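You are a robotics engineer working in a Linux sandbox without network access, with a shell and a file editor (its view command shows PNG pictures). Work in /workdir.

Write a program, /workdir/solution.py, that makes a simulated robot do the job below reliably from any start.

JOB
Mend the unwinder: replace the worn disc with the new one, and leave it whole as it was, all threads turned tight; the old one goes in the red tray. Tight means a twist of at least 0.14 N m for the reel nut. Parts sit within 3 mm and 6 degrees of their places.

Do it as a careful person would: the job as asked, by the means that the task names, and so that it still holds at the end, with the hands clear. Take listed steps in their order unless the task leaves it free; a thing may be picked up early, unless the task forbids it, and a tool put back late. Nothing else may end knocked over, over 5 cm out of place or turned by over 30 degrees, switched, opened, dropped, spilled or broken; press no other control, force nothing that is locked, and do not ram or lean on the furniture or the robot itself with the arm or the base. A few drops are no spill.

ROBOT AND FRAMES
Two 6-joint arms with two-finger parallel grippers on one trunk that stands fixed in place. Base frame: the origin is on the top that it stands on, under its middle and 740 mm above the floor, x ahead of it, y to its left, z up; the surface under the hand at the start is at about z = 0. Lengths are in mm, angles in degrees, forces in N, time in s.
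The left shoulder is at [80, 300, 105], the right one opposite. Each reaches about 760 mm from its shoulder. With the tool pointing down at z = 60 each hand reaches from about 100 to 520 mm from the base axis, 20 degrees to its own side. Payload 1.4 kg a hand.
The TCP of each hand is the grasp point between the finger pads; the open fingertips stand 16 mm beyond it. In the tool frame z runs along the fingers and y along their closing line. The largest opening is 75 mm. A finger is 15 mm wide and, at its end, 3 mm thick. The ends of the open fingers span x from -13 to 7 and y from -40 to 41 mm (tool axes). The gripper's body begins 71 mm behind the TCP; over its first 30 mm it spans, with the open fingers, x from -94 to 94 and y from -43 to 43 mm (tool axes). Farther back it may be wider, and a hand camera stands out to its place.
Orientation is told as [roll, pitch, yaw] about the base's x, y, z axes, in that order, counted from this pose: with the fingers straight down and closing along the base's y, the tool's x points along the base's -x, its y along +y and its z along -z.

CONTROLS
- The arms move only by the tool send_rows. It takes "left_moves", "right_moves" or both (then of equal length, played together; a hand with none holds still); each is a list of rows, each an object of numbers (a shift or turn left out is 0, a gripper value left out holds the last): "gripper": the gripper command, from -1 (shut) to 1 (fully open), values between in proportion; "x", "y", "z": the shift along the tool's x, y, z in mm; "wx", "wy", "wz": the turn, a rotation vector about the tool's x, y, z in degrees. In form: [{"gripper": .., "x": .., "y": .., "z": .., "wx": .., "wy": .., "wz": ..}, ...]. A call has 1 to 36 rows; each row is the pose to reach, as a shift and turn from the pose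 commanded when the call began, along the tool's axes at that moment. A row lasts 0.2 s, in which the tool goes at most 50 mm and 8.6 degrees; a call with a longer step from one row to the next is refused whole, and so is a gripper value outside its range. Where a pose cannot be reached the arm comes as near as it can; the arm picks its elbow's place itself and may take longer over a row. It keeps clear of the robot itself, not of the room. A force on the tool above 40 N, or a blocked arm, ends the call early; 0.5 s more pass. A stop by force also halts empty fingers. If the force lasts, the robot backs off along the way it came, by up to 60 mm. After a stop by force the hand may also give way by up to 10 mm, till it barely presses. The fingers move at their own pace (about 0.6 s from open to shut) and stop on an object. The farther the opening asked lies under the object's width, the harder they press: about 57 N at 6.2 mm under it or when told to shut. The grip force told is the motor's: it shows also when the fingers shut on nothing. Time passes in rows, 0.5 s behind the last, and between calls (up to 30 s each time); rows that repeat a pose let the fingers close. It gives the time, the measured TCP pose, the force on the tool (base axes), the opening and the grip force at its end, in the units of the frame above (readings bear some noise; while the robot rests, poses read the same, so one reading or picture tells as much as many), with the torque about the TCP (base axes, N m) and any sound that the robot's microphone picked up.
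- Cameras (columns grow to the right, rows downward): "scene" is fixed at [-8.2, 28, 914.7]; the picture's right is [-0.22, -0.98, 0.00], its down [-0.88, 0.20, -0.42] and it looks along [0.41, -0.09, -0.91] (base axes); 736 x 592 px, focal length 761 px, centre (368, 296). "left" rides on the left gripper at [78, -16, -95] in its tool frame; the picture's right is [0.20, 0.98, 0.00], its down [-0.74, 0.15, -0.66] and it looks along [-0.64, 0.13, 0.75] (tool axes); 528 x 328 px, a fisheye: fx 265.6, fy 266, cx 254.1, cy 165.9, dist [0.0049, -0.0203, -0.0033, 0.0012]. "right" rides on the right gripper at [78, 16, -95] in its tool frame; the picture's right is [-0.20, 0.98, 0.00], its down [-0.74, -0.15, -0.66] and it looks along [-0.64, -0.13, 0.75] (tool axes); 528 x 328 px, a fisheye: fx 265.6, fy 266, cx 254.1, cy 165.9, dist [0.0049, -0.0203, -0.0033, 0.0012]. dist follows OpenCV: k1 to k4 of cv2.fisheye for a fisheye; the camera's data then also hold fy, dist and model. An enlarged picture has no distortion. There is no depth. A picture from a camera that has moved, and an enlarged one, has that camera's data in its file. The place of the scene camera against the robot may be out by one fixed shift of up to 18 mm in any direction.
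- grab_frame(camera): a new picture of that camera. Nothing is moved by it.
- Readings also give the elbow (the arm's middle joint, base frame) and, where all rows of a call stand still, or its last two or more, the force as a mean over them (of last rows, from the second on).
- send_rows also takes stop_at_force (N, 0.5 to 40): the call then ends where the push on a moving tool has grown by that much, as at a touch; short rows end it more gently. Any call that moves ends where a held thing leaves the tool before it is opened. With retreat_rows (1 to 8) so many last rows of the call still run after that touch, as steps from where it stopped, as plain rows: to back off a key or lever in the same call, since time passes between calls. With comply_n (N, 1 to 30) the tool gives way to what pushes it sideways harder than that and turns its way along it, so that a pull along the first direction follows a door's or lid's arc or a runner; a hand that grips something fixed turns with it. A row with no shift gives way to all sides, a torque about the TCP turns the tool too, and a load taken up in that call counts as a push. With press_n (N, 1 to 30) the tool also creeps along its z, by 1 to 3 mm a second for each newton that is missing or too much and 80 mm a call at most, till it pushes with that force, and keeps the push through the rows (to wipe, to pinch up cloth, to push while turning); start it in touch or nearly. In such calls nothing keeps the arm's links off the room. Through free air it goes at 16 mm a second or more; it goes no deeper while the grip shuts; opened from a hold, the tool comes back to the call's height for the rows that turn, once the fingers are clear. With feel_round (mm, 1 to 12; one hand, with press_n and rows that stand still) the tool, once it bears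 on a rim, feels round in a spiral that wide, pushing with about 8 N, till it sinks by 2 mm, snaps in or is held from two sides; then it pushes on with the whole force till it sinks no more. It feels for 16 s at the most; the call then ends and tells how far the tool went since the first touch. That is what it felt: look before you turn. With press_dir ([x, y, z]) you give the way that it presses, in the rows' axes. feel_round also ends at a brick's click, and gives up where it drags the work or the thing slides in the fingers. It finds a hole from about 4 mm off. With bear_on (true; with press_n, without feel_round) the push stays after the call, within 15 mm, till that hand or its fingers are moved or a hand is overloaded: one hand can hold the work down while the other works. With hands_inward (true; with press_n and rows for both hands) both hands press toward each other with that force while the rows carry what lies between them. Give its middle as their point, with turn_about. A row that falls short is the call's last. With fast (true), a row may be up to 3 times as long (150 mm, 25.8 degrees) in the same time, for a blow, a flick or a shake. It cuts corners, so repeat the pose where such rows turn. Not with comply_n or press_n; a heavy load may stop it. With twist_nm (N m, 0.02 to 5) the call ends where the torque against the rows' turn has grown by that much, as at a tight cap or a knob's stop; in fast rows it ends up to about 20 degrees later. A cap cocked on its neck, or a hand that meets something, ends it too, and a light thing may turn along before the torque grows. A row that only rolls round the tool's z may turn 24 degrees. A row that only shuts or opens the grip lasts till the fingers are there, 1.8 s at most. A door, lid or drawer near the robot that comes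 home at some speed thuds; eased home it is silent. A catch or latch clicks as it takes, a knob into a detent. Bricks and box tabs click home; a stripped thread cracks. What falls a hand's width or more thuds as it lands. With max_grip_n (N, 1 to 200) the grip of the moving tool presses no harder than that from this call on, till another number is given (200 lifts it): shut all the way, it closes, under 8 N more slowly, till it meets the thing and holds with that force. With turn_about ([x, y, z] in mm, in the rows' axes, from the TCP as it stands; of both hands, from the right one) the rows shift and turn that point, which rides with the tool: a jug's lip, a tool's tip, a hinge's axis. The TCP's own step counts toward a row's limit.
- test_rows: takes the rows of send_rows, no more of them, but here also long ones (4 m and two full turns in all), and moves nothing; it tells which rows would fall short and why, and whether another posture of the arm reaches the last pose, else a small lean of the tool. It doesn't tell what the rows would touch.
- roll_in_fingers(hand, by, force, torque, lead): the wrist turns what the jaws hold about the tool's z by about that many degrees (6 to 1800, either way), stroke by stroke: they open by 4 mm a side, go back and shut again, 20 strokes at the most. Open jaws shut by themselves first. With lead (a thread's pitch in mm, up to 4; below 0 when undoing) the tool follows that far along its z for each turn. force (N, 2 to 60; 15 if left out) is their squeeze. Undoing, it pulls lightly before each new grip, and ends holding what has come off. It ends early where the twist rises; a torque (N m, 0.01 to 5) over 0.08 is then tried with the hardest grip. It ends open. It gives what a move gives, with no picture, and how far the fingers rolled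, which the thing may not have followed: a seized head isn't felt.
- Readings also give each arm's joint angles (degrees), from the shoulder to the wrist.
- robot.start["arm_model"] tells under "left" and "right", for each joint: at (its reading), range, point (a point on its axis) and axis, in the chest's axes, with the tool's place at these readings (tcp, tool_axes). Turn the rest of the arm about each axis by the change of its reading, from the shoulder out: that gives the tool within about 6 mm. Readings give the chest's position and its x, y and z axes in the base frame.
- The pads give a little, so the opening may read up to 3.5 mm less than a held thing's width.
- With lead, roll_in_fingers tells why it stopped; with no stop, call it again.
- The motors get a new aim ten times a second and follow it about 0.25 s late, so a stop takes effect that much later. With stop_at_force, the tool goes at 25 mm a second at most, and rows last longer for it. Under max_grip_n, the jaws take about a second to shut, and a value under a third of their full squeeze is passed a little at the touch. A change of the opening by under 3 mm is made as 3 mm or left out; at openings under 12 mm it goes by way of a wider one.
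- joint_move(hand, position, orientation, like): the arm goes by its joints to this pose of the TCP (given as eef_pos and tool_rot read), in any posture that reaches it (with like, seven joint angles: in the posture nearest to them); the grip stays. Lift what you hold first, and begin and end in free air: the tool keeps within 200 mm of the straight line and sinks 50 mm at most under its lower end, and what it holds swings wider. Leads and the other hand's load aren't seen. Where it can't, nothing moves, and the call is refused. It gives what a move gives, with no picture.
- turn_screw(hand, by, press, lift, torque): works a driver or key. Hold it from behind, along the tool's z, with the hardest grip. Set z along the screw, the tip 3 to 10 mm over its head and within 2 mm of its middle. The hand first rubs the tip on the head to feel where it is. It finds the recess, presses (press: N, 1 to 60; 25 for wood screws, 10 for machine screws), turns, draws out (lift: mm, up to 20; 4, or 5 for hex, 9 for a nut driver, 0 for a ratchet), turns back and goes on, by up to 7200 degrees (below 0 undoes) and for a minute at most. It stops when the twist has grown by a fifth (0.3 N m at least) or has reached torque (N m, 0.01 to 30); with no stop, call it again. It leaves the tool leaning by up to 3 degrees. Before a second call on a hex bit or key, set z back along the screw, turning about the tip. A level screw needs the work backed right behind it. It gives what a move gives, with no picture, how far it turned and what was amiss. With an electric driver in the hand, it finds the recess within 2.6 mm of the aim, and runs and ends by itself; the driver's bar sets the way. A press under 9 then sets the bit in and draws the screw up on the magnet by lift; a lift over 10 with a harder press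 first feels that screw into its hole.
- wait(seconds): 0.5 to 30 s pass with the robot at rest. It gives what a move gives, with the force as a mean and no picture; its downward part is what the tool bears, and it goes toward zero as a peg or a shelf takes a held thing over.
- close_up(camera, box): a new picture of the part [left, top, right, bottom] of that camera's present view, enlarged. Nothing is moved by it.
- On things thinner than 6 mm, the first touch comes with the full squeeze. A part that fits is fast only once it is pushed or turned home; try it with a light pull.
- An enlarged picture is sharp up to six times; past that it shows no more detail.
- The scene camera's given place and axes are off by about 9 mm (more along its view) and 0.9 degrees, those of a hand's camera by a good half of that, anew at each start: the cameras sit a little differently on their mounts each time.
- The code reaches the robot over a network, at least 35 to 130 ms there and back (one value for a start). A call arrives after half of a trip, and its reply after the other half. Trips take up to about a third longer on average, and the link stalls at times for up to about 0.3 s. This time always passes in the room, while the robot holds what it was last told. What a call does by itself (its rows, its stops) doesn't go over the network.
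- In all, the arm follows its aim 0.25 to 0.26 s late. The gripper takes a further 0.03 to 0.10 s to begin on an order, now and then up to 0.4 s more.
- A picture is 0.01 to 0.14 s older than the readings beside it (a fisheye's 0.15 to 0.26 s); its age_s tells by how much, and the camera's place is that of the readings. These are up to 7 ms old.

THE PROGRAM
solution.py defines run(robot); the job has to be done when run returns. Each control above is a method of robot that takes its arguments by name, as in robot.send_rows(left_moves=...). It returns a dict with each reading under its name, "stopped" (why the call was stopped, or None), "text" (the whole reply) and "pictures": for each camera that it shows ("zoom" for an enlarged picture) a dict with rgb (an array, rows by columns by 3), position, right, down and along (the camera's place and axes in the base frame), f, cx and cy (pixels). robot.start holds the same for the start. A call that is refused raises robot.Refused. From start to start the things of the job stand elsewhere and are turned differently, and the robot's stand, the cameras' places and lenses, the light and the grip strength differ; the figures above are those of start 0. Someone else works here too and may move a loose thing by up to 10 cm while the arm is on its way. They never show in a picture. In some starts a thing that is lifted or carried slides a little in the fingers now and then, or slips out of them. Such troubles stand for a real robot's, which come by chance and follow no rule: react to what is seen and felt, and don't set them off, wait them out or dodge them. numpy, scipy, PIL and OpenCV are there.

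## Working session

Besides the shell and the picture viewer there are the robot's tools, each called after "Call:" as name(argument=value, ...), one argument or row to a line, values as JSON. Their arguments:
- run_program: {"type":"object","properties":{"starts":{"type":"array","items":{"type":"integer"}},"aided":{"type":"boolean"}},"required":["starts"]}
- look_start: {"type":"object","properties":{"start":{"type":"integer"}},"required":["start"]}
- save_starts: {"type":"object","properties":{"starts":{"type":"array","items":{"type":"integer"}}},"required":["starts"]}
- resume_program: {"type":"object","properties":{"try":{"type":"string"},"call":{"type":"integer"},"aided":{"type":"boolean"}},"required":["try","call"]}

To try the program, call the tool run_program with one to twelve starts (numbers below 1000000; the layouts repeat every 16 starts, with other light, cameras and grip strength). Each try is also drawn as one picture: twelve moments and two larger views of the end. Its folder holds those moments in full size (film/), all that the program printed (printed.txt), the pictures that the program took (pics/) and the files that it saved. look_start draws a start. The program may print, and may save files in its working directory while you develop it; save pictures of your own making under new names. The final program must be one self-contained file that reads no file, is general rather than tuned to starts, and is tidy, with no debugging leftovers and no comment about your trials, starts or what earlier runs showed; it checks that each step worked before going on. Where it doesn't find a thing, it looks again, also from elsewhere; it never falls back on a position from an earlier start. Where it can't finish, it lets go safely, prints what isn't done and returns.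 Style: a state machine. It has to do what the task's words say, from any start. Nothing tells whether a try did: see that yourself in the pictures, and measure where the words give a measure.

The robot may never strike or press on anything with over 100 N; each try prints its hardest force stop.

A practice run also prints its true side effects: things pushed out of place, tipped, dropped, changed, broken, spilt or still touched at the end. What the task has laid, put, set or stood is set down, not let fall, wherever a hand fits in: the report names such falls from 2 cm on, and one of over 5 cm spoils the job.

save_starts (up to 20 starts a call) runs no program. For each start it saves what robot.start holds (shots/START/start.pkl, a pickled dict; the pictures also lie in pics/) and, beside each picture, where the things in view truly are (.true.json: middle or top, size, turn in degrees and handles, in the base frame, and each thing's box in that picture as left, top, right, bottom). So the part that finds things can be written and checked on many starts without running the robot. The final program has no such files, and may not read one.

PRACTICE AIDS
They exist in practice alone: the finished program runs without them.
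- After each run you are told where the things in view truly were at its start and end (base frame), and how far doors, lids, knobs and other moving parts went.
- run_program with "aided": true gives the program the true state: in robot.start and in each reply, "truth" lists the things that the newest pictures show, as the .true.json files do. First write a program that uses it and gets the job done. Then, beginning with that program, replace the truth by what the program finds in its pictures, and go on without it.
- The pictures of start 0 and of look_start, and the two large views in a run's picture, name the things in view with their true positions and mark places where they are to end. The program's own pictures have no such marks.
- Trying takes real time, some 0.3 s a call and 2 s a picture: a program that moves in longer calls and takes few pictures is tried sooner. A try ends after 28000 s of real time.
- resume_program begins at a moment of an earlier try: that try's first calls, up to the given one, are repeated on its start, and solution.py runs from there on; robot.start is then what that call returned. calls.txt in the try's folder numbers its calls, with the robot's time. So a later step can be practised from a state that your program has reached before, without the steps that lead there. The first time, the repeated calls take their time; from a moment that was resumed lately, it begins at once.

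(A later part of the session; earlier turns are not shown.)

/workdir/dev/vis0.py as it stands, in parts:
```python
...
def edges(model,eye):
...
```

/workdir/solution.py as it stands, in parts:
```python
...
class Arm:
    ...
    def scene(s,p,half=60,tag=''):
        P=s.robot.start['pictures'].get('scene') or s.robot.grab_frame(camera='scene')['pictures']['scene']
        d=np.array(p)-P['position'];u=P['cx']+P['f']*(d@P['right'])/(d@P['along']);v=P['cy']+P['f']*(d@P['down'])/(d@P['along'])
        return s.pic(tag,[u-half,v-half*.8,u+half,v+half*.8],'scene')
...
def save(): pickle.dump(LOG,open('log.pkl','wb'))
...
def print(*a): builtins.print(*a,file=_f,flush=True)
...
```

View /workdir/pics/a.png

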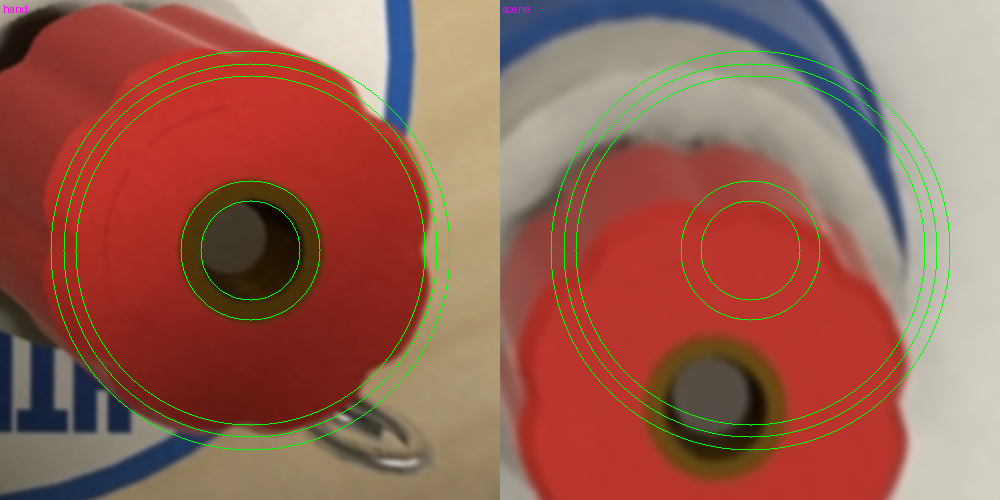

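```bash
cd /workdir; mkdir -p src; cat > src/10_basics.py <<'EOF'
"""Mend the string unwinder: swap its worn brake disc for the new one.

On the spindle sit, from below: disc, carrier, reel, centring bush, reel nut.
The job is a state machine: find the things, calibrate both arms against the
unwinder, unscrew the nut, park the parts, put the worn disc in the red tray,
thread the new disc and the parts back on, screw the nut tight and inspect.

Lengths are in mm, angles in degrees, forces in N.
"""
from typing import NamedTuple

import cv2
import numpy as np
from scipy.optimize import least_squares
from scipy.spatial.transform import Rotation

UP = np.array([0.0, 0.0, 1.0])
FLAT = np.array([1.0, 1.0, 0.0])
TOOL_DOWN = np.diag([-1.0, 1.0, -1.0])


class Trouble(Exception):
    """A step did not work out."""


# ---------------------------------------------------------------- geometry

def turn(vector):
    return Rotation.from_rotvec(np.radians(vector)).as_matrix()


def turn_vector(matrix):
    return np.degrees(Rotation.from_matrix(matrix).as_rotvec())


def length(v):
    return float(np.linalg.norm(v))


def unit(v):
    return v / (np.linalg.norm(v, axis=-1, keepdims=True) + 1e-12)


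def bearing(v):
    return float(np.degrees(np.arctan2(v[1], v[0])))


def heading(angle):
    return np.array([np.cos(np.radians(angle)), np.sin(np.radians(angle)), 0.0])


def wrap(angle, period=360.0):
    return (angle + period / 2) % period - period / 2


def angle_between(a, b):
    return float(np.degrees(np.arctan2(length(np.cross(a, b)), np.dot(a, b))))


def swing(a, b):
    """The smallest turn that takes direction a to direction b."""
    return turn(unit(np.cross(a, b)) * angle_between(a, b))


class Pose(NamedTuple):
    p: np.ndarray
    R: np.ndarray

    def __matmul__(self, other):
        return Pose(self.p + self.R @ other.p, self.R @ other.R)

    def at(self, local):
        return np.asarray(local, float) @ self.R.T + self.p

    def local(self, point):
        return (np.asarray(point, float) - self.p) @ self.R

    def inverse(self):
        return Pose(-self.R.T @ self.p, self.R.T)

    def moved(self, shift):
        return Pose(self.p + shift, self.R)

    def turned(self, matrix, pivot):
        return Pose(pivot + matrix @ (self.p - pivot), matrix @ self.R)

    def toward(self, other, share):
        step = turn(turn_vector(other.R @ self.R.T) * share)
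        return Pose(self.p + (other.p - self.p) * share, step @ self.R)

    @property
    def axis(self):
        return self.R[:, 2]


def upright(point, yaw=0.0):
    return Pose(np.array(point, float), turn(UP * yaw))


EOF
cat > src/20_vision.py <<'EOF'
# ---------------------------------------------------------------- pictures

class View:
    """A picture together with the pose of its camera."""

    def __init__(self, picture):
        self.rgb = np.asarray(picture["rgb"])
        axes = np.array([picture["right"], picture["down"], picture["along"]], float).T
        self.camera = Pose(np.array(picture["position"], float),
                           Rotation.from_matrix(axes).as_matrix())
        self.f = np.array([picture["f"], picture.get("fy", picture["f"])], float)
        self.centre = np.array([picture["cx"], picture["cy"]]) - 0.5
        self.fisheye = picture["dist"] if picture.get("model") == "fisheye" else None
        self.size = np.array(self.rgb.shape[1::-1])
        self.smooth = cv2.GaussianBlur(self.rgb.astype(np.float32), (0, 0), 0.8)
        self.fingers = np.zeros(self.rgb.shape[:2], np.uint8)
        self.tool = None

    def project(self, points):
        d = self.camera.local(points)
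        xy = d[..., :2] / np.maximum(d[..., 2:], 1e-3)
        if self.fisheye is not None:
            r = np.linalg.norm(xy, axis=-1, keepdims=True) + 1e-9
            t = np.arctan(r)
            xy = xy / r * t * (1 + sum(k * t ** (2 * i + 2) for i, k in enumerate(self.fisheye)))
        return self.centre + self.f * xy

    def ray(self, pixel):
        xy = (np.asarray(pixel, float) - self.centre) / self.f
        return unit(np.concatenate([xy, np.ones_like(xy[..., :1])], -1) @ self.camera.R.T)

    def on_level(self, pixel, height):
        d = self.ray(pixel)
        return self.camera.p + d * (height - self.camera.p[2]) / np.minimum(d[..., 2:], -1e-3)

    def scale(self, point):
        """Pixels per mm at that point."""
        return self.f[0] / max(self.camera.local(point)[2], 1.0)

    def inside(self, pixels, margin=4):
        return np.all((pixels > margin) & (pixels < self.size - 1 - margin), axis=-1)

    def colours(self, pixels):
        pixels = np.clip(pixels, -1e4, 1e4).astype(np.float32)
        return cv2.remap(self.smooth, pixels[..., 0], pixels[..., 1], cv2.INTER_LINEAR,
                         borderMode=cv2.BORDER_REPLICATE)


# Which way the logarithm of the colour changes from outside an edge to inside it.
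ANY = np.zeros(3)
BLUER = np.array([-1.0, 0.0, 1.0])
REDDER = np.array([1.0, -1.0, 0.0])
LIGHTER = np.ones(3) / 3
NEAR, FAR, WHOLE = 1, -1, 0


class Ring(NamedTuple):
    """A circular edge round the z axis; half tells which side of it counts."""
    radius: float
    z: float
    cue: np.ndarray
    half: int = WHOLE

    def samples(self, eye):
        a = np.linspace(0, 2 * np.pi, 30 + 6 * int(self.radius / 4 + 0.37), endpoint=False)
        out = np.c_[np.cos(a), np.sin(a), 0 * a]
        points = out * self.radius + UP * self.z
        keep = np.sum((eye - points) * out, 1) * self.half >= 0
        return points[keep], np.cross(UP, out[keep]), out[keep]


class Flank(NamedTuple):
    """The two outlines of a cylinder round the z axis."""
    radius: float
    low: float
    high: float
    cue: np.ndarray

    def samples(self, eye):
        n = max(3, int((self.high - self.low) / 2.1))
        side = np.arccos(min(1.0, self.radius / max(np.hypot(eye[0], eye[1]), 1e-6)))
        a = np.repeat(np.arctan2(eye[1], eye[0]) + np.array([-side, side]), n)
        z = np.tile(self.low + (np.arange(n) + 0.5) * (self.high - self.low) / n, 2)
        out = np.c_[np.cos(a), np.sin(a), 0 * a]
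        return out * self.radius + z[:, None] * UP, np.tile(UP, (2 * n, 1)), out


class Line(NamedTuple):
    """A level, straight edge whose outside faces away from the z axis."""
    start: tuple
    end: tuple
    cue: np.ndarray
    half: int = WHOLE

    def samples(self, eye):
        a, b = np.array(self.start, float), np.array(self.end, float)
        out = unit((a + b) * FLAT)
        n = 26 if (eye - a) @ out * self.half >= 0 else 0
        points = a + (b - a) * np.linspace(0.05, 0.95, n)[:, None]
        return points, np.tile(unit(b - a), (n, 1)), np.tile(out, (n, 1))


class Shape(NamedTuple):
    """What a thing looks like: its edges, the drums (radius, low, high) that hide
    what lies behind them, and the height of its middle."""
    edges: list
    drums: list
    middle: float

    def hides(self, points, eye, grow):
        d = eye - points
        dz = np.where(np.abs(d[:, 2]) < 1e-6, 1e-6, d[:, 2])
        nearest = -np.sum(points[:, :2] * d[:, :2], 1) / (np.sum(d[:, :2] ** 2, 1) + 1e-9)
        hidden = np.zeros(len(points), bool)
        for radius, low, high in self.drums:
            a, b = (low - grow - points[:, 2]) / dz, (high + grow - points[:, 2]) / dz
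            enter, leave = np.maximum(np.minimum(a, b), 0), np.minimum(np.maximum(a, b), 1)
            t = np.clip(nearest, enter, np.maximum(enter, leave))
            off = np.linalg.norm(points[:, :2] + d[:, :2] * t[:, None], axis=1)
            hidden |= (leave > enter) & (off < radius + grow)
        return hidden


class Outline:
    """The visible edge points of a shape at a pose, as a view shows them."""

    def __init__(self, view, shape, pose, others=()):
        eye = pose.local(view.camera.p)
        parts = [edge.samples(eye) for edge in shape.edges]
        local, along, out = (np.concatenate(column) for column in zip(*parts))
        edge = np.repeat(np.arange(len(parts)), [len(part[0]) for part in parts])
        points = pose.at(local)
        pixels = view.project(points)
        seen = view.inside(pixels) & ~shape.hides(local, eye, -0.25)
        for other, place in others:
            seen &= ~other.hides(place.local(points), place.local(view.camera.p), 1.0)
        seen[seen] = view.fingers[pixels[seen, 1].astype(int), pixels[seen, 0].astype(int)] == 0
        self.view, self.edge = view, edge[seen]
        self.points, self.pixels = points[seen], pixels[seen]
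        self.cues = np.array([e.cue for e in shape.edges])[self.edge]
        self.tangents = unit(view.project(pose.at(local + 0.1 * along))[seen] - self.pixels)
        normals = self.tangents[:, ::-1] * [1, -1]
        outward = view.project(pose.at(local + 0.1 * out))[seen] - self.pixels
        self.normals = normals * np.where(np.sum(normals * outward, 1) < 0, -1, 1)[:, None]

    def search(self, spread):
        """For each point: how many pixels outward the best edge lies, and its weight."""
        reach = int(2.5 * spread) + 4
        steps = np.arange(-reach, reach + 1.0)
        line = self.pixels[:, None] + self.normals[:, None] * steps[:, None]
        profile = sum(self.view.colours(line + s * self.tangents[:, None])
                      for s in (-1.2, 0, 1.2)) / 3
        slope = np.linalg.norm(profile[:, 2:] - profile[:, :-2], axis=2)
        log = np.log(profile + 12)
        change = log[:, :-4] - log[:, 4:]
        contrast = np.where(self.cues.any(1)[:, None], np.sum(change * self.cues[:, None], 2),
                            np.linalg.norm(change, axis=2) / 1.7)
        before, here, after, steps = slope[:, :-2], slope[:, 1:-1], slope[:, 2:], steps[2:-2]
        peak = (here >= before) & (here > after) & (contrast > 0.04)
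        score = peak * np.minimum(contrast, 0.4) * np.exp(-0.5 * (steps / spread) ** 2)
        best = np.arange(len(score)), score.argmax(1)
        found = score[best] > 0
        bend = np.minimum(before[best] - 2 * here[best] + after[best], -1e-6)
        offset = steps[best[1]] + found * 0.5 * (before[best] - after[best]) / bend
        return offset, found * np.minimum(contrast[best] / 0.15, 1)

    def pull(self):
        """How each point's pixel moves outward for a shift of the point."""
        d = self.view.camera.local(self.points)
        rate = np.c_[self.normals, -np.sum(self.normals * d[:, :2], 1) / d[:, 2]]
        return (rate * self.view.f[0] / d[:, 2:]) @ self.view.camera.R.T


class Sight(NamedTuple):
    pose: Pose
    quality: float  # the share of the visible outline that met an edge


FEWEST_POINTS = 20


def slide(view, shape, poses, reach, others=()):
    """Shift each pose across the view, by up to reach mm, to where its outline
    matches best. Gives the shifted poses, the best first."""
    cell = max(2, int(round(view.scale(poses[0].p) * max(0.6, reach / 30))))
    log = cv2.GaussianBlur(np.log(view.smooth + 12), (0, 0), 0.65 * cell)[::cell, ::cell]
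    m = min(int(reach * view.scale(poses[0].p) / cell) + 1, 60)
    gy, gx = (np.pad(g, ((m, m), (m, m), (0, 0))) for g in np.gradient(log, axis=(0, 1)))
    ranked = []
    for pose in poses:
        outline = Outline(view, shape, pose, others)
        score = np.zeros((2 * m + 1, 2 * m + 1), np.float32)
        cells = np.minimum(np.round(outline.pixels / cell), np.array(log.shape[1::-1]) - 1)
        for (x, y), normal, cue in zip(cells.astype(int), outline.normals, outline.cues):
            window = np.s_[y:y + 2 * m + 1, x:x + 2 * m + 1]
            inward = -(gx[window] * normal[0] + gy[window] * normal[1])
            score += np.clip(inward @ cue if cue.any() else np.abs(inward).mean(2), 0, 0.08)
        y, x = np.unravel_index(score.argmax(), score.shape)
        shift = np.array([x - m, y - m]) * cell / view.scale(pose.at(UP * shape.middle))
        ranked.append((score.max() / (len(cells) + FEWEST_POINTS),
                       pose.moved(view.camera.R[:, :2] @ shift)))
    return [pose for _, pose in sorted(ranked, key=lambda entry: -entry[0])]


def refine(view, shape, pose, play, tilt, others=(), spreads=(7, 5, 3.5, 2.5, 1.5, 1.5)):
    """Pull the outline onto the picture's edges. play (mm) and tilt (degrees)
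    tell how far the given pose is trusted."""
    first = pose
    trust = 4 / np.repeat([play, tilt], 3) ** 2.0
    quality = 0.0
    for spread in spreads:
        outline = Outline(view, shape, pose, others)
        if len(outline.points) < FEWEST_POINTS:
            return Sight(first, 0.0)
        offset, strength = outline.search(spread)
        middle = pose.at(UP * shape.middle)
        pull = outline.pull()
        rates = np.c_[pull, np.radians(np.cross(outline.points - middle, pull))]
        home = np.r_[first.at(UP * shape.middle) - middle, turn_vector(first.R @ pose.R.T)]
        step = np.zeros(6)
        for width in spread / np.array([1, 2, 3, 3]):
            weight = strength / (1 + ((offset - rates @ step) / max(width, 0.7)) ** 2) ** 2
            step = np.linalg.solve(rates.T @ (rates * weight[:, None]) + np.diag(trust),
                                   rates.T @ (weight * offset) + trust * home)
        pose = pose.turned(turn(step[3:]), middle).moved(step[:3])
        close = max(1.0, 0.3 * view.scale(middle))
        quality = float(np.mean((strength > 0) & (np.abs(offset - rates @ step) < close)))
    return Sight(pose, quality)


def locate(view, shape, guess, play, tilt, others=()):
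    """Find a shape that lies within about play mm and tilt degrees of the guess."""
    away = unit(guess.at(UP * shape.middle) - view.camera.p)
    depths = np.linspace(-play, play, 2 * min(int(play / 5), 4) + 1) if play >= 5 else [0.0]
    starts = slide(view, shape, [guess.moved(away * d) for d in depths], play, others)[:2]
    sights = [refine(view, shape, start, 2 * play, tilt, others) for start in starts + [guess]]
    return max(sights, key=lambda sight: sight.quality)


EOF
cat > src/40_arm.py <<'EOF'
# ---------------------------------------------------------------- the arms

JOINTS = [0, 1, 3, 4, 5, 6]  # the readings' third joint does not exist on this arm
WIDEST = 75.0
LEAN = 20.0  # the fingers point this far outward: upright, the hand cannot lift high enough
FINGER = np.array([[7, 0, 16], [7, 3, 16], [-6, 0, 16], [-6, 3, 16], [7, 8, -10], [-25, 8, -10],
                   [-25, 0, -10], [7, 0, -10], [8, 0, -70], [8, 32, -70], [-85, 0, -70],
                   [-85, 32, -70]], float)
FINGER_APEX = np.array([6.0, 1.2, 15.5])
GRIP_SPOT = np.array([1.0, 0.0, 16.0])  # the middle of the fingertips' ends


class Chain:
    """The arm's kinematics, as its motors see them."""

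    def __init__(self, model, chest):
        self.home = np.array(model["at"])[JOINTS]
        self.range = np.array(model["range"])[JOINTS]
        self.points = chest.at(np.array(model["point"])[JOINTS])
        self.axes = unit(np.array(model["axis"])[JOINTS]) @ chest.R.T
        self.skews = np.array([np.cross(np.eye(3), axis) for axis in self.axes])
        axes = Rotation.from_matrix(np.array(model["tool_axes"]).T).as_matrix()
        self.tool = chest @ Pose(np.array(model["tcp"]), axes)

    def forward(self, q):
        """The tool's pose, and its Jacobian per radian."""
        p, R = np.zeros(3), np.eye(3)
        axes, points = [], []
        for axis, point, skew, a in zip(self.axes, self.points, self.skews,
                                        np.radians(q - self.home)):
            axes.append(R @ axis)
            points.append(R @ point + p)
            R = R @ (np.eye(3) + np.sin(a) * skew + (1 - np.cos(a)) * skew @ skew)
            p = points[-1] - R @ point
        tool = Pose(p, R) @ self.tool
        return tool, np.c_[np.cross(axes, tool.p - np.array(points)), axes].T

    def pose(self, q):
        return self.forward(q)[0]

    def solve(self, goal, seed):
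        q = np.array(seed, float)
        weight = np.repeat([1.0, 200.0], 3)
        for _ in range(50):
            tool, jacobian = self.forward(q)
            error = np.r_[goal.p - tool.p, np.radians(turn_vector(goal.R @ tool.R.T))] * weight
            if length(error) < 0.03:
                return q
            jacobian *= weight[:, None]
            step = np.degrees(np.linalg.solve(jacobian.T @ jacobian + 9 * np.eye(6),
                                              jacobian.T @ error))
            q += step * min(1.0, 20 / np.abs(step).max())
        raise Trouble("a pose is out of the arm's reach")

    def margin(self, q):
        return float(np.min(np.r_[q - self.range[:, 0], self.range[:, 1] - q]))


class Arm:
    """One arm with its hand camera. Poses are true ones, as far as the arm is calibrated."""

    SHAKE = np.array([1.0, 1.0, -1.0, 1.0, 1.0, 1.0])  # joint signs that hardly move the tool

    def __init__(self, robot, side, model, reply):
        self.robot, self.side = robot, side
        chest = Pose(np.array(reply["chest position"]), np.array(reply["chest axes"]).T)
        self.chain = Chain(model, chest)
        self.foot = self.chain.points[0] * FLAT
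        self.zeros = np.zeros(6)  # how far each joint truly stands from its reading
        self.sag = np.zeros(6)  # where each joint settles against its command
        self.stickiness = np.ones(6)
        self.mount_error = Pose(np.zeros(3), np.eye(3))
        self.lens = self.mount = None
        self.q = self.chain.home
        self.read(reply)
        self.command = self.q.copy()
        self.goal = self.pose

    # -- readings and kinematics

    def read(self, reply):
        turned = Rotation.from_euler("xyz", reply[self.side + "_tool_rot"], degrees=True)
        told = Pose(np.array(reply[self.side + "_eef_pos"]), turned.as_matrix() @ TOOL_DOWN)
        self.q = self.chain.solve(told, np.array(reply[self.side + "_joint angles"])[JOINTS])
        self.opening = reply[self.side + "_opening"]
        self.squeeze = reply[self.side + "_finger_force"]
        self.force = np.array(reply[self.side + "_wrist_force"])
        self.moment = np.array(reply[self.side + "_moment"])

    @property
    def pose(self):
        return self.chain.pose(self.q + self.zeros)

    def joints(self, pose, seed=None):
        seed = self.command if seed is None else seed
        return self.chain.solve(pose, seed + self.zeros) - self.zeros

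    def reaches(self, pose, margin=3.0):
        try:
            return self.chain.margin(self.joints(pose, self.chain.home)) >= margin
        except Trouble:
            return False

    def over(self, point, lean=LEAN, yaw=0.0):
        """The pose with the fingertips' ends at that point, leaning away from the arm's foot."""
        R = turn(UP * (bearing(point - self.foot) + yaw)) @ turn([0, -lean, 0]) @ TOOL_DOWN
        return Pose(point - R @ GRIP_SPOT, R)

    def dead_band(self, pose):
        """How far each joint's command may stray before friction lets the joint follow."""
        shoulder = max(0.6, 0.0032 * length((pose.p - self.foot) * FLAT) - 0.1)
        return np.array([0.5, shoulder, 0.85, 0.75, 0.85, 0.7]) * self.stickiness

    # -- motion

    def play(self, path, opening=None, **options):
        """Send one row for each set of joint angles."""
        for begin in range(0, len(path), 36):
            chunk = path[begin:begin + 36]
            origin = self.chain.pose(self.command).inverse()
            rows = []
            for q in chunk:
                step = origin @ self.chain.pose(q)
                numbers = np.r_[step.p, turn_vector(step.R)].tolist()
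                rows.append(dict(zip(("x", "y", "z", "wx", "wy", "wz"), numbers)))
            if opening is not None:
                rows[0]["gripper"] = float(np.clip(2 * opening / WIDEST - 1, -1, 1))
            reply = self.robot.send_rows(**{self.side + "_moves": rows}, **options)
            self.read(reply)
            self.command = chunk[-1]
            if reply["stopped"]:
                self.resync(self.q)
                raise Trouble(f"the {self.side} arm was stopped: {reply['stopped']}")

    def resync(self, q):
        """Command these joint angles outright, so that later rows start from a known pose."""
        pose = self.chain.pose(q)
        angles = Rotation.from_matrix(pose.R @ TOOL_DOWN).as_euler("xyz", degrees=True)
        self.read(self.robot.joint_move(hand=self.side, position=pose.p.tolist(),
                                        orientation=angles.tolist(),
                                        like=np.insert(q, 2, 0.0).tolist()))
        self.command = q.copy()
        self.goal = self.chain.pose(q + self.zeros)

    def line(self, goals, stride, twist):
        """Joint angles along straight lines through the goals."""
        path, q, start = [], self.command, self.goal
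        for goal in goals:
            n = int(np.ceil(max(length(goal.p - start.p) / stride,
                                length(turn_vector(goal.R @ start.R.T)) / twist, 1)))
            for i in range(1, n + 1):
                q = self.joints(start.toward(goal, i / n), q)
                if self.chain.margin(q) < -4:
                    raise Trouble(f"the {self.side} arm cannot go that way")
                low, high = self.chain.range.T
                path.append(np.clip(q - self.sag, low + 1.5, high - 1.5))
            start = goal
        return path

    def travel(self, *goals, opening=None, stride=30.0, twist=7.5):
        """Go through the goals; the tool may come to rest some mm off."""
        path = self.line(goals, stride, twist)
        self.goal = goals[-1]
        self.play(path, opening, fast=True)

    def ease(self, *goals, opening=None, stride=4.0, twist=3.0, tail=6):
        """Go through the goals precisely: a tremor just wider than the joints' dead band
        keeps them from sticking, and dies away at the end."""
        path = self.line(goals, stride, twist)
        path += path[-1:] * (len(path) % 2)
        self.goal = goals[-1]
        extra = [0.25] * len(path) + list(np.repeat(np.linspace(0.25, -0.25, tail), 2))
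        path += path[-1:] * (2 * tail)
        band = self.dead_band(self.goal)
        shaken = [q + self.SHAKE * (band + e) * (-1) ** (i // 2)
                  for i, (q, e) in enumerate(zip(path, extra))]
        self.play(shaken + path[-1:], opening, fast=True)

    def settle(self, *goals, within=0.8, **options):
        """Ease to a pose in free air, and learn how the arm sags there."""
        self.ease(*goals, **options)
        for _ in range(3):
            miss = self.pose.p - self.goal.p
            self.sag = np.clip(self.sag + 0.6 * (self.q - self.command - self.sag), -1.5, 1.5)
            if length(miss * [1, 1, 0.6]) <= within:
                return
            self.ease(self.goal)

    def grip(self, opening, force=200):
        self.play([self.command], opening, max_grip_n=force)

    def feel_friction(self):
        """Measure the joints' dead bands by moving to and fro in free air."""
        middle, lags = self.command, []
        for sign, n in ((1, 5), (-1, 10), (1, 10)):
            self.play(list(np.linspace(self.command, middle + sign * 2.2 * self.SHAKE, n + 1)[1:]))
            lags.append(self.q - self.command)
        felt = (lags[1] - lags[2]) / 2 * self.SHAKE / self.dead_band(self.goal)
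        self.stickiness = np.clip(self.stickiness * (0.25 + 0.75 * felt), 0.6, 1.8)

    # -- the hand camera

    def learn_mount(self):
        self.read(self.robot.wait(seconds=0.5))
        self.lens = View(self.robot.grab_frame(camera=self.side)["pictures"][self.side])
        self.mount = self.chain.pose(self.q).inverse() @ self.lens.camera

    def look(self, point, radius):
        """An enlarged picture of what lies within radius of that point."""
        self.lens.camera = self.pose @ self.mount_error @ self.mount
        distance = length(point - self.lens.camera.p)
        half = np.clip(self.lens.f[0] * np.arctan2(radius, distance), 40, self.lens.size.min() / 2)
        centre = np.clip(self.lens.project(point), half, self.lens.size - half)
        box = np.r_[centre - half, centre + half].round().astype(int).tolist()
        view = View(self.robot.close_up(camera=self.side, box=box)["pictures"]["zoom"])
        self.q = self.chain.solve(view.camera @ self.mount.inverse(), self.q)
        view.tool = self.pose
        view.camera = view.tool @ self.mount_error @ self.mount
        for sign in (-1, 1):
            corners = view.project(view.tool.at((FINGER + [0, self.opening / 2, 0]) * [1, sign, 1]))
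            for piece in (corners[:8], corners[4:]):
                hull = cv2.convexHull(np.clip(piece, -9999, 9999).astype(np.int32))
                cv2.fillConvexPoly(view.fingers, hull, 1)
        rim = 2 * int(1.0 * view.scale(view.tool.p)) + 3
        view.fingers = cv2.dilate(view.fingers, np.ones((rim, rim), np.uint8))
        return view

    def fingertip_rays(self):
        """Each fingertip's place in the tool's frame, with the ray on which it is seen."""
        view = self.look(self.pose.at(GRIP_SPOT), 60)
        shade = view.smooth.max(2)
        grid = np.dstack(np.meshgrid(*map(np.arange, view.size)))
        rays = []
        for sign in (-1, 1):
            apex = (FINGER_APEX + [0, self.opening / 2, 0]) * [1, sign, 1]
            pixel, root = view.project(view.tool.at([apex, apex + [-3, 3 * sign, -27]]))
            ahead = unit(pixel - root)
            aside, scale = ahead[::-1] * [1, -1], view.scale(view.tool.at(apex))
            along, across = (grid - pixel) @ ahead / scale, (grid - pixel) @ aside / scale
            window = (np.abs(across) < 17) & (along < 12) & (along > -25)
            dark = np.percentile(shade[window & (along < -15)], 12)
            light = np.percentile(shade[window & (along > -5)], 60)
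            mask = (window & (shade < dark + 0.45 * (light - dark))).astype(np.uint8)
            mask = cv2.morphologyEx(mask, cv2.MORPH_OPEN, round_brush(2))
            count, labels, stats, _ = cv2.connectedComponentsWithStats(mask)
            if count > 1:
                finger = labels == 1 + stats[1:, cv2.CC_STAT_AREA].argmax()
                end = np.sort(along[finger])[-4:].mean()
                side = np.average(across, weights=finger * np.clip(along - end + 1.2, 0, 0.5))
                ray = view.ray(pixel + scale * (ahead * end + aside * side))
                rays.append((apex, ray @ view.tool.R))
        return rays

    def calibrate_camera(self):
        """Find where the camera sits on the hand from where it sees the fingertips."""
        rays = []
        for opening in (40, 52, 64, WIDEST):
            self.grip(opening)
            rays += self.fingertip_rays()
        while len(rays) >= 6:
            across = [np.eye(3) - np.outer(d, d) for _, d in rays]
            place = np.linalg.solve(sum(across), sum(n @ x for n, (x, _) in zip(across, rays)))
            misses = [length(n @ (x - place)) for n, (x, _) in zip(across, rays)]
            if max(misses) < 0.4 and length(place - self.mount.p) < 18:
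                self.mount_error = Pose(place - self.mount.p, np.eye(3))
                return True
            rays.pop(int(np.argmax(misses)))
        return False

    def calibrate_joints(self, records, guess):
        """Fit the joints' zeros to sightings (joint angles, pose in the tool's frame) of one
        thing that stands level on the table near the guess. Gives that thing's pose."""
        mark = UP * 110

        def stand(x):
            return Pose(guess.p * FLAT + [x[6], x[7], 0], turn(UP * x[8]) @ guess.R)

        def skew(x):
            return Pose(x[12:15], np.eye(3)).turned(turn(x[9:12]), GRIP_SPOT)

        def misses(x):
            out = [x / np.repeat([2.0, 20.0, 3.0, 0.4, 0.3], [6, 2, 1, 3, 3])]
            for q, relative in records:
                seen = self.chain.pose(q + x[:6]) @ skew(x) @ relative
                out.append((seen.at(mark) - stand(x).at(mark)) / 0.5)
                out.append(turn_vector(seen.R @ stand(x).R.T) / [0.12, 0.12, 0.5])
            return np.concatenate(out)

        x = least_squares(misses, np.zeros(15), loss="soft_l1", f_scale=3).x
        self.zeros = x[:6]
        self.goal = self.chain.pose(self.command + self.sag + self.zeros)
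        return stand(x), skew(x)


def round_brush(radius):
    return cv2.getStructuringElement(cv2.MORPH_ELLIPSE, (2 * radius + 1, 2 * radius + 1))


EOF
cat > src/30_parts.py <<'EOF'
def station(D=None):
    a,b,h=75,65,16.4;cs=[(a,b),(-a,b),(-a,-b),(a,-b)]
    E=[Ring(52,78.8,BLUER,FAR),Ring(49.2,78.8,-BLUER),Ring(22.5,78.8,BLUER),Ring(52,48,BLUER,NEAR)]
    E+=[Line((*cs[i],h),(*cs[(i+1)%4],h),BLUER,FAR) for i in range(4)]
    return Shape(E,[(52,48,50),(52,76.8,78.8),(20,50,92),(18,92,102),(16,108,121)],80)
EOF
cat > dev/debug.py <<'EOF'
# ---- development hooks
import builtins, pickle, time, sys, traceback
np.set_printoptions(precision=1,suppress=True,linewidth=190)
_f=open('log.txt','w');_pk=open('log.pkl','wb');_n=[0,0.,None]
def log(*a): builtins.print(f'[{_n[0]} {_n[1]:.0f}s]',*a,file=_f,flush=True)
def keep(**k): pickle.dump(dict(call=_n[0],**k),_pk);_pk.flush()
def packview(v):
    d={k:x for k,x in v.__dict__.items() if k not in('smooth','rgb','fingers','camera','tool')}
    d['png']=cv2.imencode('.png',v.rgb)[1];d['fpng']=cv2.imencode('.png',v.fingers)[1];d['camera']=tuple(v.camera);d['tool']=None if v.tool is None else tuple(v.tool)
    return d
_known=('time_s','left_','right_','chest','left joints','right joints')
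class Spy:
    def __init__(s,r): s._r=r;s.start=r.start;s.Refused=r.Refused
    def __getattr__(s,n):
        f=getattr(s._r,n)
        def g(**k):
            try: r=f(**k)
            except s.Refused as e: log('REFUSED',n,e);raise
            _n[0]+=1;_n[1]=r.get('time_s',_n[1]);s.last=r
            if r.get('truth') and r.get('pictures'): _n[2]={t['name']:t for t in r['truth'] if 'centre' in t}
            if n not in('close_up','grab_frame','test_rows'):
                x=[l for l in r['text'].split('\n') if not l.startswith(_known)]
                if x or r['stopped']: log('  TEXT',n,x,r['stopped'])
            return r
        return g
def _wrap(cls,name,after):
    f=getattr(cls,name)
    def g(s,*a,**k):
        r=f(s,*a,**k);after(s,r,*a,**k);return r
    setattr(cls,name,g)
def _who(): return '<'.join([f.name for f in traceback.extract_stack()[::-1] if f.name not in('g','_who','<lambda>','_played','_looked','locate','<listcomp>')][:3])
def _played(s,r,*a,**k): log(' ',s.side[0],_who(),'p',s.pose.p,'miss',s.pose.p-s.goal.p,turn_vector(s.pose.R@s.goal.R.T),'dq',s.q-s.command,'F',s.force,'Mz',s.moment[2],'w',s.opening,s.squeeze)
def _looked(s,v,*a,**k): keep(kind='view',side=s.side,tag=_who(),view=packview(v),q=s.q,w=s.opening,truth=_n[2])
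_wrap(Arm,'play',_played);_wrap(Arm,'look',_looked)
_locate=locate
def locate(view,shape,guess,play,tilt,others=()):
    s=_locate(view,shape,guess,play,tilt,others);m=UP*shape.middle
    o=Outline(view,shape,s.pose,others);ok=np.zeros(0,bool)
    if len(o.points): e,w=o.search(1.5);ok=(w>0)&(np.abs(e)<1.2)
    log('  see',_who(),f'q={s.quality:.2f} n={len(ok)}','at',s.pose.p,'off',s.pose.at(m)-guess.at(m),turn_vector(s.pose.R@guess.R.T))
    keep(kind='fit',pose=tuple(s.pose),guess=tuple(guess),q=s.quality,uv=o.pixels,ok=ok,middle=shape.middle,play=play,tilt=tilt);return s
def scene_zoom(robot,p,radius=100,tag='scene'):
    if not hasattr(scene_zoom,'v'): scene_zoom.v=View(robot.grab_frame(camera='scene')['pictures']['scene'])
    V=scene_zoom.v;u=V.project(p);h=V.scale(p)*radius
    v=View(robot.close_up(camera='scene',box=np.clip(np.r_[u-h,u+h],0,np.r_[V.size,V.size]).astype(int).tolist())['pictures']['zoom']);keep(kind='view',side='scene',tag=tag,view=packview(v),truth=_n[2]);return v
def tell(*names):
    for n,t in (_n[2] or {}).items():
        if any(k in n for k in names): log('  TRUE',n,t['centre'],t.get('size'),'yaw',t.get('yaw'),'tilt',t.get('tilt'),t.get('foot_top_z'))
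EOF
cat > dev/e5.py <<'EOF'
def setup(robot,side,guess):
    A=Arm(robot,side,robot.start['arm_model'][side],robot.start);A.learn_mount();A.resync(A.q)
    A.travel(A.over(A.foot+[230,0,160],10));log('cam',A.calibrate_camera(),A.mount_error.p)
    S=station();st=guess;rec=[];u=unit(guess.p-A.foot)
    A.travel(A.over(st.p+UP*170-u*25));A.feel_friction();log('stick',A.stickiness*10)
    for i,(d,lean,yaw) in enumerate(((UP*170-u*25,20,0),(UP*135,20,35),(UP*135,20,-35),(UP*135,20,0))):
        A.ease(A.over(st.p+d,lean,yaw),stride=15,twist=7)
        v=A.look(st.at(UP*80),85);s=locate(v,S,st,45 if i==0 else 8,5 if i==0 else 2);rec.append((A.q,v.tool.inverse()@s.pose))
        st,sk=A.calibrate_joints(rec,guess);log('cal',A.zeros,st.p,sk.p,turn_vector(sk.R))
    A.mount_error=sk@A.mount_error
    return A,locate(A.look(st.at(UP*80),85),S,st,4,2).pose
def run(robot):
    robot=Spy(robot);T={t['name']:t for t in robot.start['truth'] if 'centre' in t}['unwinder base']
    A,st=setup(robot,'right',upright(np.array(T['centre'])*FLAT,T['yaw']))
    z=107.5
    for k in range(10):
        A.settle(A.over(st.at(UP*z),20,-60),opening=56,stride=15,twist=20,within=1.5)
        A.grip(0)
        A.look(st.at(UP*112),35);tell('nut')
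        A.travel(A.over(st.at(UP*z),20,0),A.over(st.at(UP*(z+.4)),20,60));z+=.4
        A.look(st.at(UP*112),35);tell('nut','base')
        if k==0: scene_zoom(robot,st.at(UP*100))
        A.grip(56)
    scene_zoom(robot,st.at(UP*100))
EOF
cat > dev/off.py <<'EOF'
"""offline helpers: loads src, reads run logs"""
import glob,pickle,re,sys,time,os
for _p in sorted(glob.glob('/workdir/src/*.py')): exec(compile(open(_p).read(),_p,'exec'))
np.set_printoptions(precision=2,suppress=True,linewidth=170)
from PIL import Image,ImageDraw
def load(run):
    out=[];f=open((run if run.startswith(('/','runs')) else '/workdir/runs/'+run)+'/log.pkl','rb')
    while True:
        try: e=pickle.load(f)
        except Exception: break
        if e['kind']=='view': e['fits']=[];out.append(e)
        elif e['kind']=='fit' and out: out[-1]['fits'].append(e)
    return out
def unpack(e):
    d=dict(e['view']);v=View.__new__(View);v.__dict__.update(d);v.rgb=cv2.imdecode(d['png'],1);v.fingers=cv2.imdecode(d['fpng'],0)
    v.smooth=cv2.GaussianBlur(v.rgb.astype(np.float32),(0,0),.8);v.camera=Pose(*d['camera']);v.tool=d['tool'] and Pose(*d['tool']);return v
def dots(im,uv,ok):
    for u,o in zip(uv,ok): cv2.circle(im,tuple(np.round(u*16).astype(int).tolist()),18,(0,255,0) if o else (255,0,255),-1,cv2.LINE_AA,4)
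    return im
def overlay(v,shape,pose,others=(),im=None):
    o=Outline(v,shape,pose,others);im=v.rgb.copy() if im is None else im
    if not len(o.points): return im
    e,w=o.search(1.5);return dots(im,o.pixels,(w>0)&(np.abs(e)<1.2))
def sheet(items,cols=4,size=400,out='/workdir/pics/a.png'):
    rows=(len(items)+cols-1)//cols;M=Image.new('RGB',(size*min(cols,len(items)),size*rows))
    for k,(t,a) in enumerate(items):
        i=Image.fromarray(a);s=size/max(i.size);i=i.resize((int(i.width*s),int(i.height*s)),Image.LANCZOS)
        M.paste(i,(size*(k%cols),size*(k//cols)));ImageDraw.Draw(M).text((size*(k%cols)+3,size*(k//cols)+3),str(t),fill=(255,255,0),stroke_width=1,stroke_fill=(0,0,0))
    M.save(out)
if __name__=='__main__':
    L=load(sys.argv[1])
    if len(sys.argv)==2: print(' | '.join(f"{e['call']} {e['side'][0]} {e['tag'][:22]}" for e in L))
    else:
        items=[]
        for e in L:
            if re.fullmatch(sys.argv[2],str(e['call'])) or (not sys.argv[2][0].isdigit() and re.search(sys.argv[2],e['tag'])):
                v=unpack(e);im=v.rgb.copy()
                if len(sys.argv)<6:
                    for f in e['fits']: dots(im,f['uv'],f['ok'])
                    cv2.drawContours(im,cv2.findContours(v.fingers,cv2.RETR_LIST,cv2.CHAIN_APPROX_SIMPLE)[0],-1,(0,200,255),1)
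                items.append((f"{e['call']} {e['tag'][:30]}",im))
        sheet(items,int(sys.argv[3]),int(sys.argv[4]))
EOF
cat > b.sh <<'EOF'
#!/bin/sh
# b.sh [dev files...]: builds solution.py from src (+ debug hooks and dev files if any are given)
cd /workdir; if [ $# -gt 0 ]; then cat src/*.py dev/debug.py "$@" > solution.py; else cat src/*.py > solution.py; fi; python3 -m py_compile solution.py
EOF
chmod +x b.sh; ./b.sh dev/e5.py
```

```text
(no output)
```

Call:
run_program(
  starts=[3],
  aided=true,
)

```text
start 3: the program ran to its end; ended at 153 s after 89 calls; force stops 0; side effects: none; picture: runs/007_start3/film.png
truly, at the start (base frame, mm): unwinder base middle [297.0, -123.0, 59.0], turned -79.0 degrees; new disc middle [303.0, 182.0, 21.0], turned 66.0 degrees; string reel middle [297.0, -123.0, 70.0], turned -79.0 degrees; centring bush middle [297.0, -123.0, 93.0], turned -79.0 degrees; reel nut middle [297.0, -123.0, 112.0], turned -79.0 degrees; red tray top [290.0, -332.0, 4.0], turned 66.0 degrees; red tray middle [290.0, -332.0, 15.0], turned -114.0 degrees; spares board middle [303.0, 182.0, 8.0], turned -114.0 degrees; towel middle [305.0, 479.0, 22.0], its own corners [[214.0, 462.0, 4.0], [268.0, 528.0, 4.0], [254.0, 563.0, 13.0], [434.0, 388.0, 10.0]], 25% lying open; unwinder leaflet middle [520.0, -76.0, 133.0], turned -89.0 degrees; red t-shirt middle [317.0, -644.0, 32.0], its own corners (two of the hem, then the upper outer ends) [[396.0, -640.0, 1.0], [324.0, -648.0, 1.0], [268.0, -546.0, 1.0], [372.0, -721.0, 1.0]], the middle of its top edge [233.0, -622.0, 5.0], 21% lying open
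truly, at the end (base frame, mm): unwinder base middle [297.0, -123.0, 59.0], turned -79.0 degrees; new disc middle [303.0, 182.0, 21.0], turned 66.0 degrees; string reel middle [297.0, -123.0, 70.0], turned -79.0 degrees; centring bush middle [297.0, -123.0, 93.0], turned -79.0 degrees; reel nut middle [297.0, -123.0, 116.0], turned 16.0 degrees; red tray top [290.0, -332.0, 4.0], turned 66.0 degrees; spares board middle [303.0, 182.0, 8.0], turned -114.0 degrees; unwinder leaflet middle [520.0, -76.0, 133.0], turned -89.0 degrees; towel middle [305.0, 479.0, 22.0], its own corners [[214.0, 462.0, 4.0], [268.0, 528.0, 4.0], [254.0, 563.0, 13.0], [434.0, 388.0, 10.0]], 25% lying open; red tray middle [290.0, -332.0, 15.0], turned -114.0 degrees
```

```bash
cd /workdir; d=$(ls -d runs/* | tail -1); grep -v 'calibrate_camera\|feel_fr' $d/log.txt | cut -c1-200 | head -42; grep TRUE $d/log.txt | tail -18 | cut -c1-120; python3 dev/off.py $d
```

```text
[4 4s]   r travel<setup<run p [ 292.6 -296.7  179. ] miss [4.3 3.3 3.1] [ 0.6 -0.5  0. ] dq [ 0.4  0.6 -1.2  0.1 -0.5  0.5] F [1.4 0.2 1.6] Mz -0.03 w 74.9 0.0
[12 8s] cam True [11.7  4.1 -9.6]
[13 10s]   r travel<setup<run p [ 265.7 -144.8  182.3] miss [-7.6 -4.1 -3.1] [-0.3  1.4 -0.9] dq [-0.1 -0.8  1.2  0.9 -0.3  1. ] F [-1.3 -0.8 -2.1] Mz -0.01 w 74.9 0.1
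[16 17s] stick [ 9.3  9.1  8.4 10.1 10.7 12. ]
[17 21s]   r ease<setup<run p [ 272.7 -141.3  183.9] miss [-0.6 -0.6 -1.5] [-0.2  0.4 -0. ] dq [-0.1  0.1  0.2  0.1 -0.1 -0. ] F [-0.2 -0.4 -0.5] Mz 0.01 w 74.9 0.0
[18 21s]   see setup<run<<module> q=0.96 n=260 at [ 304.4 -110.5    5.3] off [ 3.9 10.4  5.2] [ 1.5 -2.6  2. ]
[18 21s] cal [-0.6  0.5 -0.   2.3 -0.1  0.5] [ 290.9 -122.7    0. ] [-0. -0. -0.] [-0.   0.1  0. ]
[19 26s]   r ease<setup<run p [ 289.4 -127.8  149.6] miss [-0.2 -0.9 -0.8] [-0.1  0.1  0.1] dq [-0.1 -0.   0.2  0.  -0.  -0.2] F [-1.8 -0.7 -1.3] Mz -0.01 w 74.9 0.0
[20 26s]   see setup<run<<module> q=0.97 n=230 at [ 293.1 -121.9   -0.2] off [ 1.8  0.4 -0.2] [ 0.2 -0.3  0.1]
[20 26s] cal [-0.2  0.3  0.2  2.4  0.3  2.1] [ 289.5 -122.1    0. ] [-0.1  0.1 -0. ] [0.1 0.1 0. ]
[21 31s]   r ease<setup<run p [ 284.7 -122.5  149.5] miss [-0.2 -0.2 -0.9] [-0.1  0.2  0.2] dq [-0.   0.1  0.1 -0.  -0.1 -0.2] F [-1.  -0.3 -1. ] Mz -0.01 w 74.9 0.1
[22 31s]   see setup<run<<module> q=0.93 n=251 at [ 288.4 -122.1   -0.2] off [-1.2 -0.4 -0.2] [ 0.3 -0.1 -0.4]
[22 31s] cal [-0.1  0.   0.3  2.6  0.2  2.5] [ 287.  -122.7    0. ] [-0.   0.3  0. ] [ 0.2 -0.  -0.2]
[23 36s]   r ease<setup<run p [ 283.2 -126.6  148.9] miss [-0.2 -1.1 -1.4] [-0.4  0.2 -0.2] dq [-0.   0.1  0.2  0.1  0.2  0.1] F [-0.8 -0.6 -1.8] Mz 0.02 w 74.9 0.0
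[24 36s]   see setup<run<<module> q=0.96 n=253 at [ 286.3 -122.     0.2] off [-0.4  0.4  0.2] [0.2 0.2 0.1]
[24 36s] cal [-0.1 -0.   0.4  2.6  0.2  2.4] [ 286.9 -123.     0. ] [0.  0.3 0. ] [ 0.2 -0.  -0.2]
[25 36s]   see setup<run<<module> q=0.96 n=253 at [ 286.7 -122.7    0.1] off [-0.2  0.2  0.1] [0.  0.  0.1]
[26 41s]   r ease<settle<run p [ 281.1 -121.9  120.5] miss [-1.4 -0.8 -2.5] [-0.4  0.4  0.2] dq [ 0.1  0.2  0.4 -0.   0.  -0.1] F [-0.8 -0.1 -1. ] Mz -0.03 w 56.0 0.0
[27 44s]   r ease<settle<run p [ 282.1 -121.4  123.1] miss [-0.4 -0.4  0.1] [ 0.2  0.1 -0. ] dq [-0.1 -0.1  0.4 -0.1 -0.2 -0.1] F [-0.6  1.6  0.3] Mz -0.03 w 56.0 0.0
[28 45s]   r grip<run<<module> p [ 282.1 -121.2  123. ] miss [-0.4 -0.2 -0. ] [ 0.2  0.1 -0. ] dq [-0.  -0.1  0.4 -0.1 -0.2 -0.1] F [-0.2 -1.3  0.1] Mz -0.01 w 30.1 57.5
[29 45s]   TRUE reel nut [297.0, -123.0, 112.0] [32.0, 32.0, 18.0] yaw -79.0 tilt 0 [103.0, 121.0]
[30 50s]   r travel<run<<module> p [ 287.4 -128.3  123. ] miss [ 0.1 -1.  -0.5] [-0.4 -0.7 -2.1] dq [ 0.3 -0.8  1.2 -1.2  1.   2.2] F [-3.1  0.3  0.1] Mz -0.06 w 28.8 58.5
[31 50s]   TRUE unwinder base [297.0, -123.0, 59.0] [150.0, 130.0, 118.0] yaw -79.0 tilt 0 [0.0, 119.0]
[31 50s]   TRUE reel nut [297.0, -123.0, 112.0] [32.0, 32.0, 18.0] yaw 31.0 tilt 0 [103.0, 121.0]
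[34 51s]   r grip<run<<module> p [ 286.2 -128.7  122.8] miss [-1.1 -1.5 -0.6] [-0.4 -0.7 -0.6] dq [ 0.3 -0.8  1.2 -0.7  0.7  0.7] F [-3.1 -1.1 -2.5] Mz -0.02 w 56.0 0.1
[35 56s]   r ease<settle<run p [ 282.3 -120.6  123.1] miss [-0.1  0.5 -0.3] [-0.2 -0.1  0.2] dq [ 0.2  0.   0.4 -0.1  0.1 -0.1] F [0.6 0.8 0.3] Mz 0.01 w 56.0 0.1
[36 57s]   r grip<run<<module> p [ 282.6 -121.4  123.1] miss [ 0.1 -0.3 -0.3] [-0.3 -0.1  0.2] dq [ 0.1  0.   0.4 -0.1  0.2 -0.2] F [-0.1  0.5 -0.1] Mz 0.03 w 30.4 58.2
[37 57s]   TRUE reel nut [297.0, -123.0, 112.0] [32.0, 32.0, 18.0] yaw 31.0 tilt 0 [103.0, 121.0]
[38 61s]   r travel<run<<module> p [ 287.4 -127.3  122.9] miss [ 0.1 -0.1 -0.9] [-0.1 -0.3 -2.7] dq [ 0.3 -0.5  1.2 -1.4  0.7  2.9] F [-2.3 -2.   0.6] Mz -0.08 w 30.4 57.7
[39 61s]   TRUE unwinder base [297.0, -123.0, 59.0] [150.0, 130.0, 118.0] yaw -79.0 tilt 0 [0.0, 119.0]
[39 61s]   TRUE reel nut [297.0, -123.0, 112.0] [32.0, 32.0, 18.0] yaw 150.0 tilt 0 [103.0, 121.0]
[40 63s]   r grip<run<<module> p [ 287.3 -128.1  122.8] miss [-0.  -0.8 -1. ] [-0.1 -0.4 -0.5] dq [ 0.2 -0.4  1.  -0.8  0.5  0.4] F [-2.8 -0.8 -0.9] Mz -0.05 w 56.3 0.1
[41 67s]   r ease<settle<run p [ 282.3 -120.8  123.6] miss [-0.2  0.2 -0.2] [ 0.2  0.2 -0. ] dq [ 0.  -0.   0.4 -0.2 -0.2 -0.2] F [1.7 0.8 0.5] Mz 0.02 w 56.3 0.0
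[42 69s]   r grip<run<<module> p [ 282.1 -121.2  123.5] miss [-0.4 -0.2 -0.3] [0.  0.2 0. ] dq [ 0.   0.   0.4 -0.  -0.1 -0.2] F [ 0.5  1.2 -0.8] Mz 0.01 w 30.7 58.4
[43 69s]   TRUE reel nut [297.0, -123.0, 112.0] [32.0, 32.0, 18.0] yaw 151.0 tilt 0 [103.0, 121.0]
[44 73s]   r travel<run<<module> p [ 287.6 -127.8  123.7] miss [ 0.3 -0.6 -0.6] [-0.7 -0.5 -1.9] dq [ 0.5 -0.3  0.8 -0.9  1.1  2.2] F [-3.6 -0.6 -0.2] Mz -0.06 w 30.4 58.2
[45 73s]   TRUE unwinder base [297.0, -123.0, 59.0] [150.0, 130.0, 118.0] yaw -79.0 tilt 0 [0.0, 119.0]
[45 73s]   TRUE reel nut [297.0, -123.0, 113.0] [32.0, 32.0, 18.0] yaw -91.0 tilt 0 [104.0, 122.0]
[46 74s]   r grip<run<<module> p [ 287.4 -128.3  124.2] miss [ 0.1 -1.1 -0. ] [-0.8 -0.4 -0.7] dq [ 0.4 -0.2  0.5 -0.4  0.9  0.8] F [-2.7 -1.2 -1.8] Mz -0.07 w 56.6 0.0
[47 79s]   r ease<settle<run p [ 283.1 -121.3  124.8] miss [ 0.7 -0.3  0.6] [-0.  -0.2 -0.2] dq [ 0.  -0.   0.3 -0.1  0.1  0. ] F [-1.6 -1.7 -0.7] Mz 0.01 w 56.6 0.0
[48 80s]   r grip<run<<module> p [ 282.9 -121.6  124.8] miss [ 0.4 -0.5  0.6] [-0.1 -0.2 -0.2] dq [ 0.  -0.   0.3 -0.1  0.1 -0. ] F [-1.5 -0.7  0.7] Mz -0.01 w 28.8 57.8
[49 80s]   TRUE reel nut [297.0, -123.0, 113.0] [32.0, 32.0, 18.0] yaw -91.0 tilt 0 [104.0, 122.0]
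[55 91s]   TRUE reel nut [297.0, -123.0, 113.0] [32.0, 32.0, 18.0] yaw 29.0 tilt 0 [104.0, 122.0]
[57 95s]   TRUE unwinder base [297.0, -123.0, 59.0] [150.0, 130.0, 118.0] yaw -79.0 tilt 0 [0.0, 119.0]
[57 95s]   TRUE reel nut [297.0, -123.0, 114.0] [32.0, 32.0, 18.0] yaw 147.0 tilt 0 [105.0, 123.0]
[61 102s]   TRUE reel nut [297.0, -123.0, 114.0] [32.0, 32.0, 18.0] yaw 147.0 tilt 0 [105.0, 123.0]
[63 106s]   TRUE unwinder base [297.0, -123.0, 59.0] [150.0, 130.0, 118.0] yaw -79.0 tilt 0 [0.0, 119.0]
[63 106s]   TRUE reel nut [297.0, -123.0, 114.0] [32.0, 32.0, 18.0] yaw -95.0 tilt 0 [105.0, 123.0]
[67 114s]   TRUE reel nut [297.0, -123.0, 114.0] [32.0, 32.0, 18.0] yaw -94.0 tilt 0 [105.0, 123.0]
[69 118s]   TRUE unwinder base [297.0, -123.0, 59.0] [150.0, 130.0, 118.0] yaw -79.0 tilt 0 [0.0, 119.0]
[69 118s]   TRUE reel nut [297.0, -123.0, 114.0] [32.0, 32.0, 18.0] yaw 26.0 tilt 0 [105.0, 123.0]
[73 125s]   TRUE reel nut [297.0, -123.0, 114.0] [32.0, 32.0, 18.0] yaw 25.0 tilt 0 [105.0, 123.0]
[75 129s]   TRUE unwinder base [297.0, -123.0, 59.0] [150.0, 130.0, 118.0] yaw -79.0 tilt 0 [0.0, 119.0]
[75 129s]   TRUE reel nut [297.0, -123.0, 115.0] [32.0, 32.0, 18.0] yaw 144.0 tilt 0 [106.0, 124.0]
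[79 137s]   TRUE reel nut [297.0, -123.0, 115.0] [32.0, 32.0, 18.0] yaw 143.0 tilt 0 [106.0, 124.0]
[81 141s]   TRUE unwinder base [297.0, -123.0, 59.0] [150.0, 130.0, 118.0] yaw -79.0 tilt 0 [0.0, 119.0]
[81 141s]   TRUE reel nut [297.0, -123.0, 115.0] [32.0, 32.0, 18.0] yaw -104.0 tilt 0 [106.0, 124.0]
[85 148s]   TRUE reel nut [297.0, -123.0, 115.0] [32.0, 32.0, 18.0] yaw -103.0 tilt 0 [106.0, 124.0]
[87 152s]   TRUE unwinder base [297.0, -123.0, 59.0] [150.0, 130.0, 118.0] yaw -79.0 tilt 0 [0.0, 119.0]
[87 152s]   TRUE reel nut [297.0, -123.0, 116.0] [32.0, 32.0, 18.0] yaw 15.0 tilt 0 [107.0, 125.0]
6 r fingertip_rays<calibra | 8 r fingertip_rays<calibra | 10 r fingertip_rays<calibra | 12 r fingertip_rays<calibra | 18 r setup<run<<module> | 20 r setup<run<<module> | 22 r setup<run<<module> | 24 r setup<run<<module> | 25 r setup<run<<module> | 29 r run<<module><_run_code | 31 r run<<module><_run_code | 33 s scene | 37 r run<<module><_run_code | 39 r run<<module><_run_code | 43 r run<<module><_run_code | 45 r run<<module><_run_code | 49 r run<<module><_run_code | 51 r run<<module><_run_code | 55 r run<<module><_run_code | 57 r run<<module><_run_code | 61 r run<<module><_run_code | 63 r run<<module><_run_code | 67 r run<<module><_run_code | 69 r run<<module><_run_code | 73 r run<<module><_run_code | 75 r run<<module><_run_code | 79 r run<<module><_run_code | 81 r run<<module><_run_code | 85 r run<<module><_run_code | 87 r run<<module><_run_code | 89 s scene
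```

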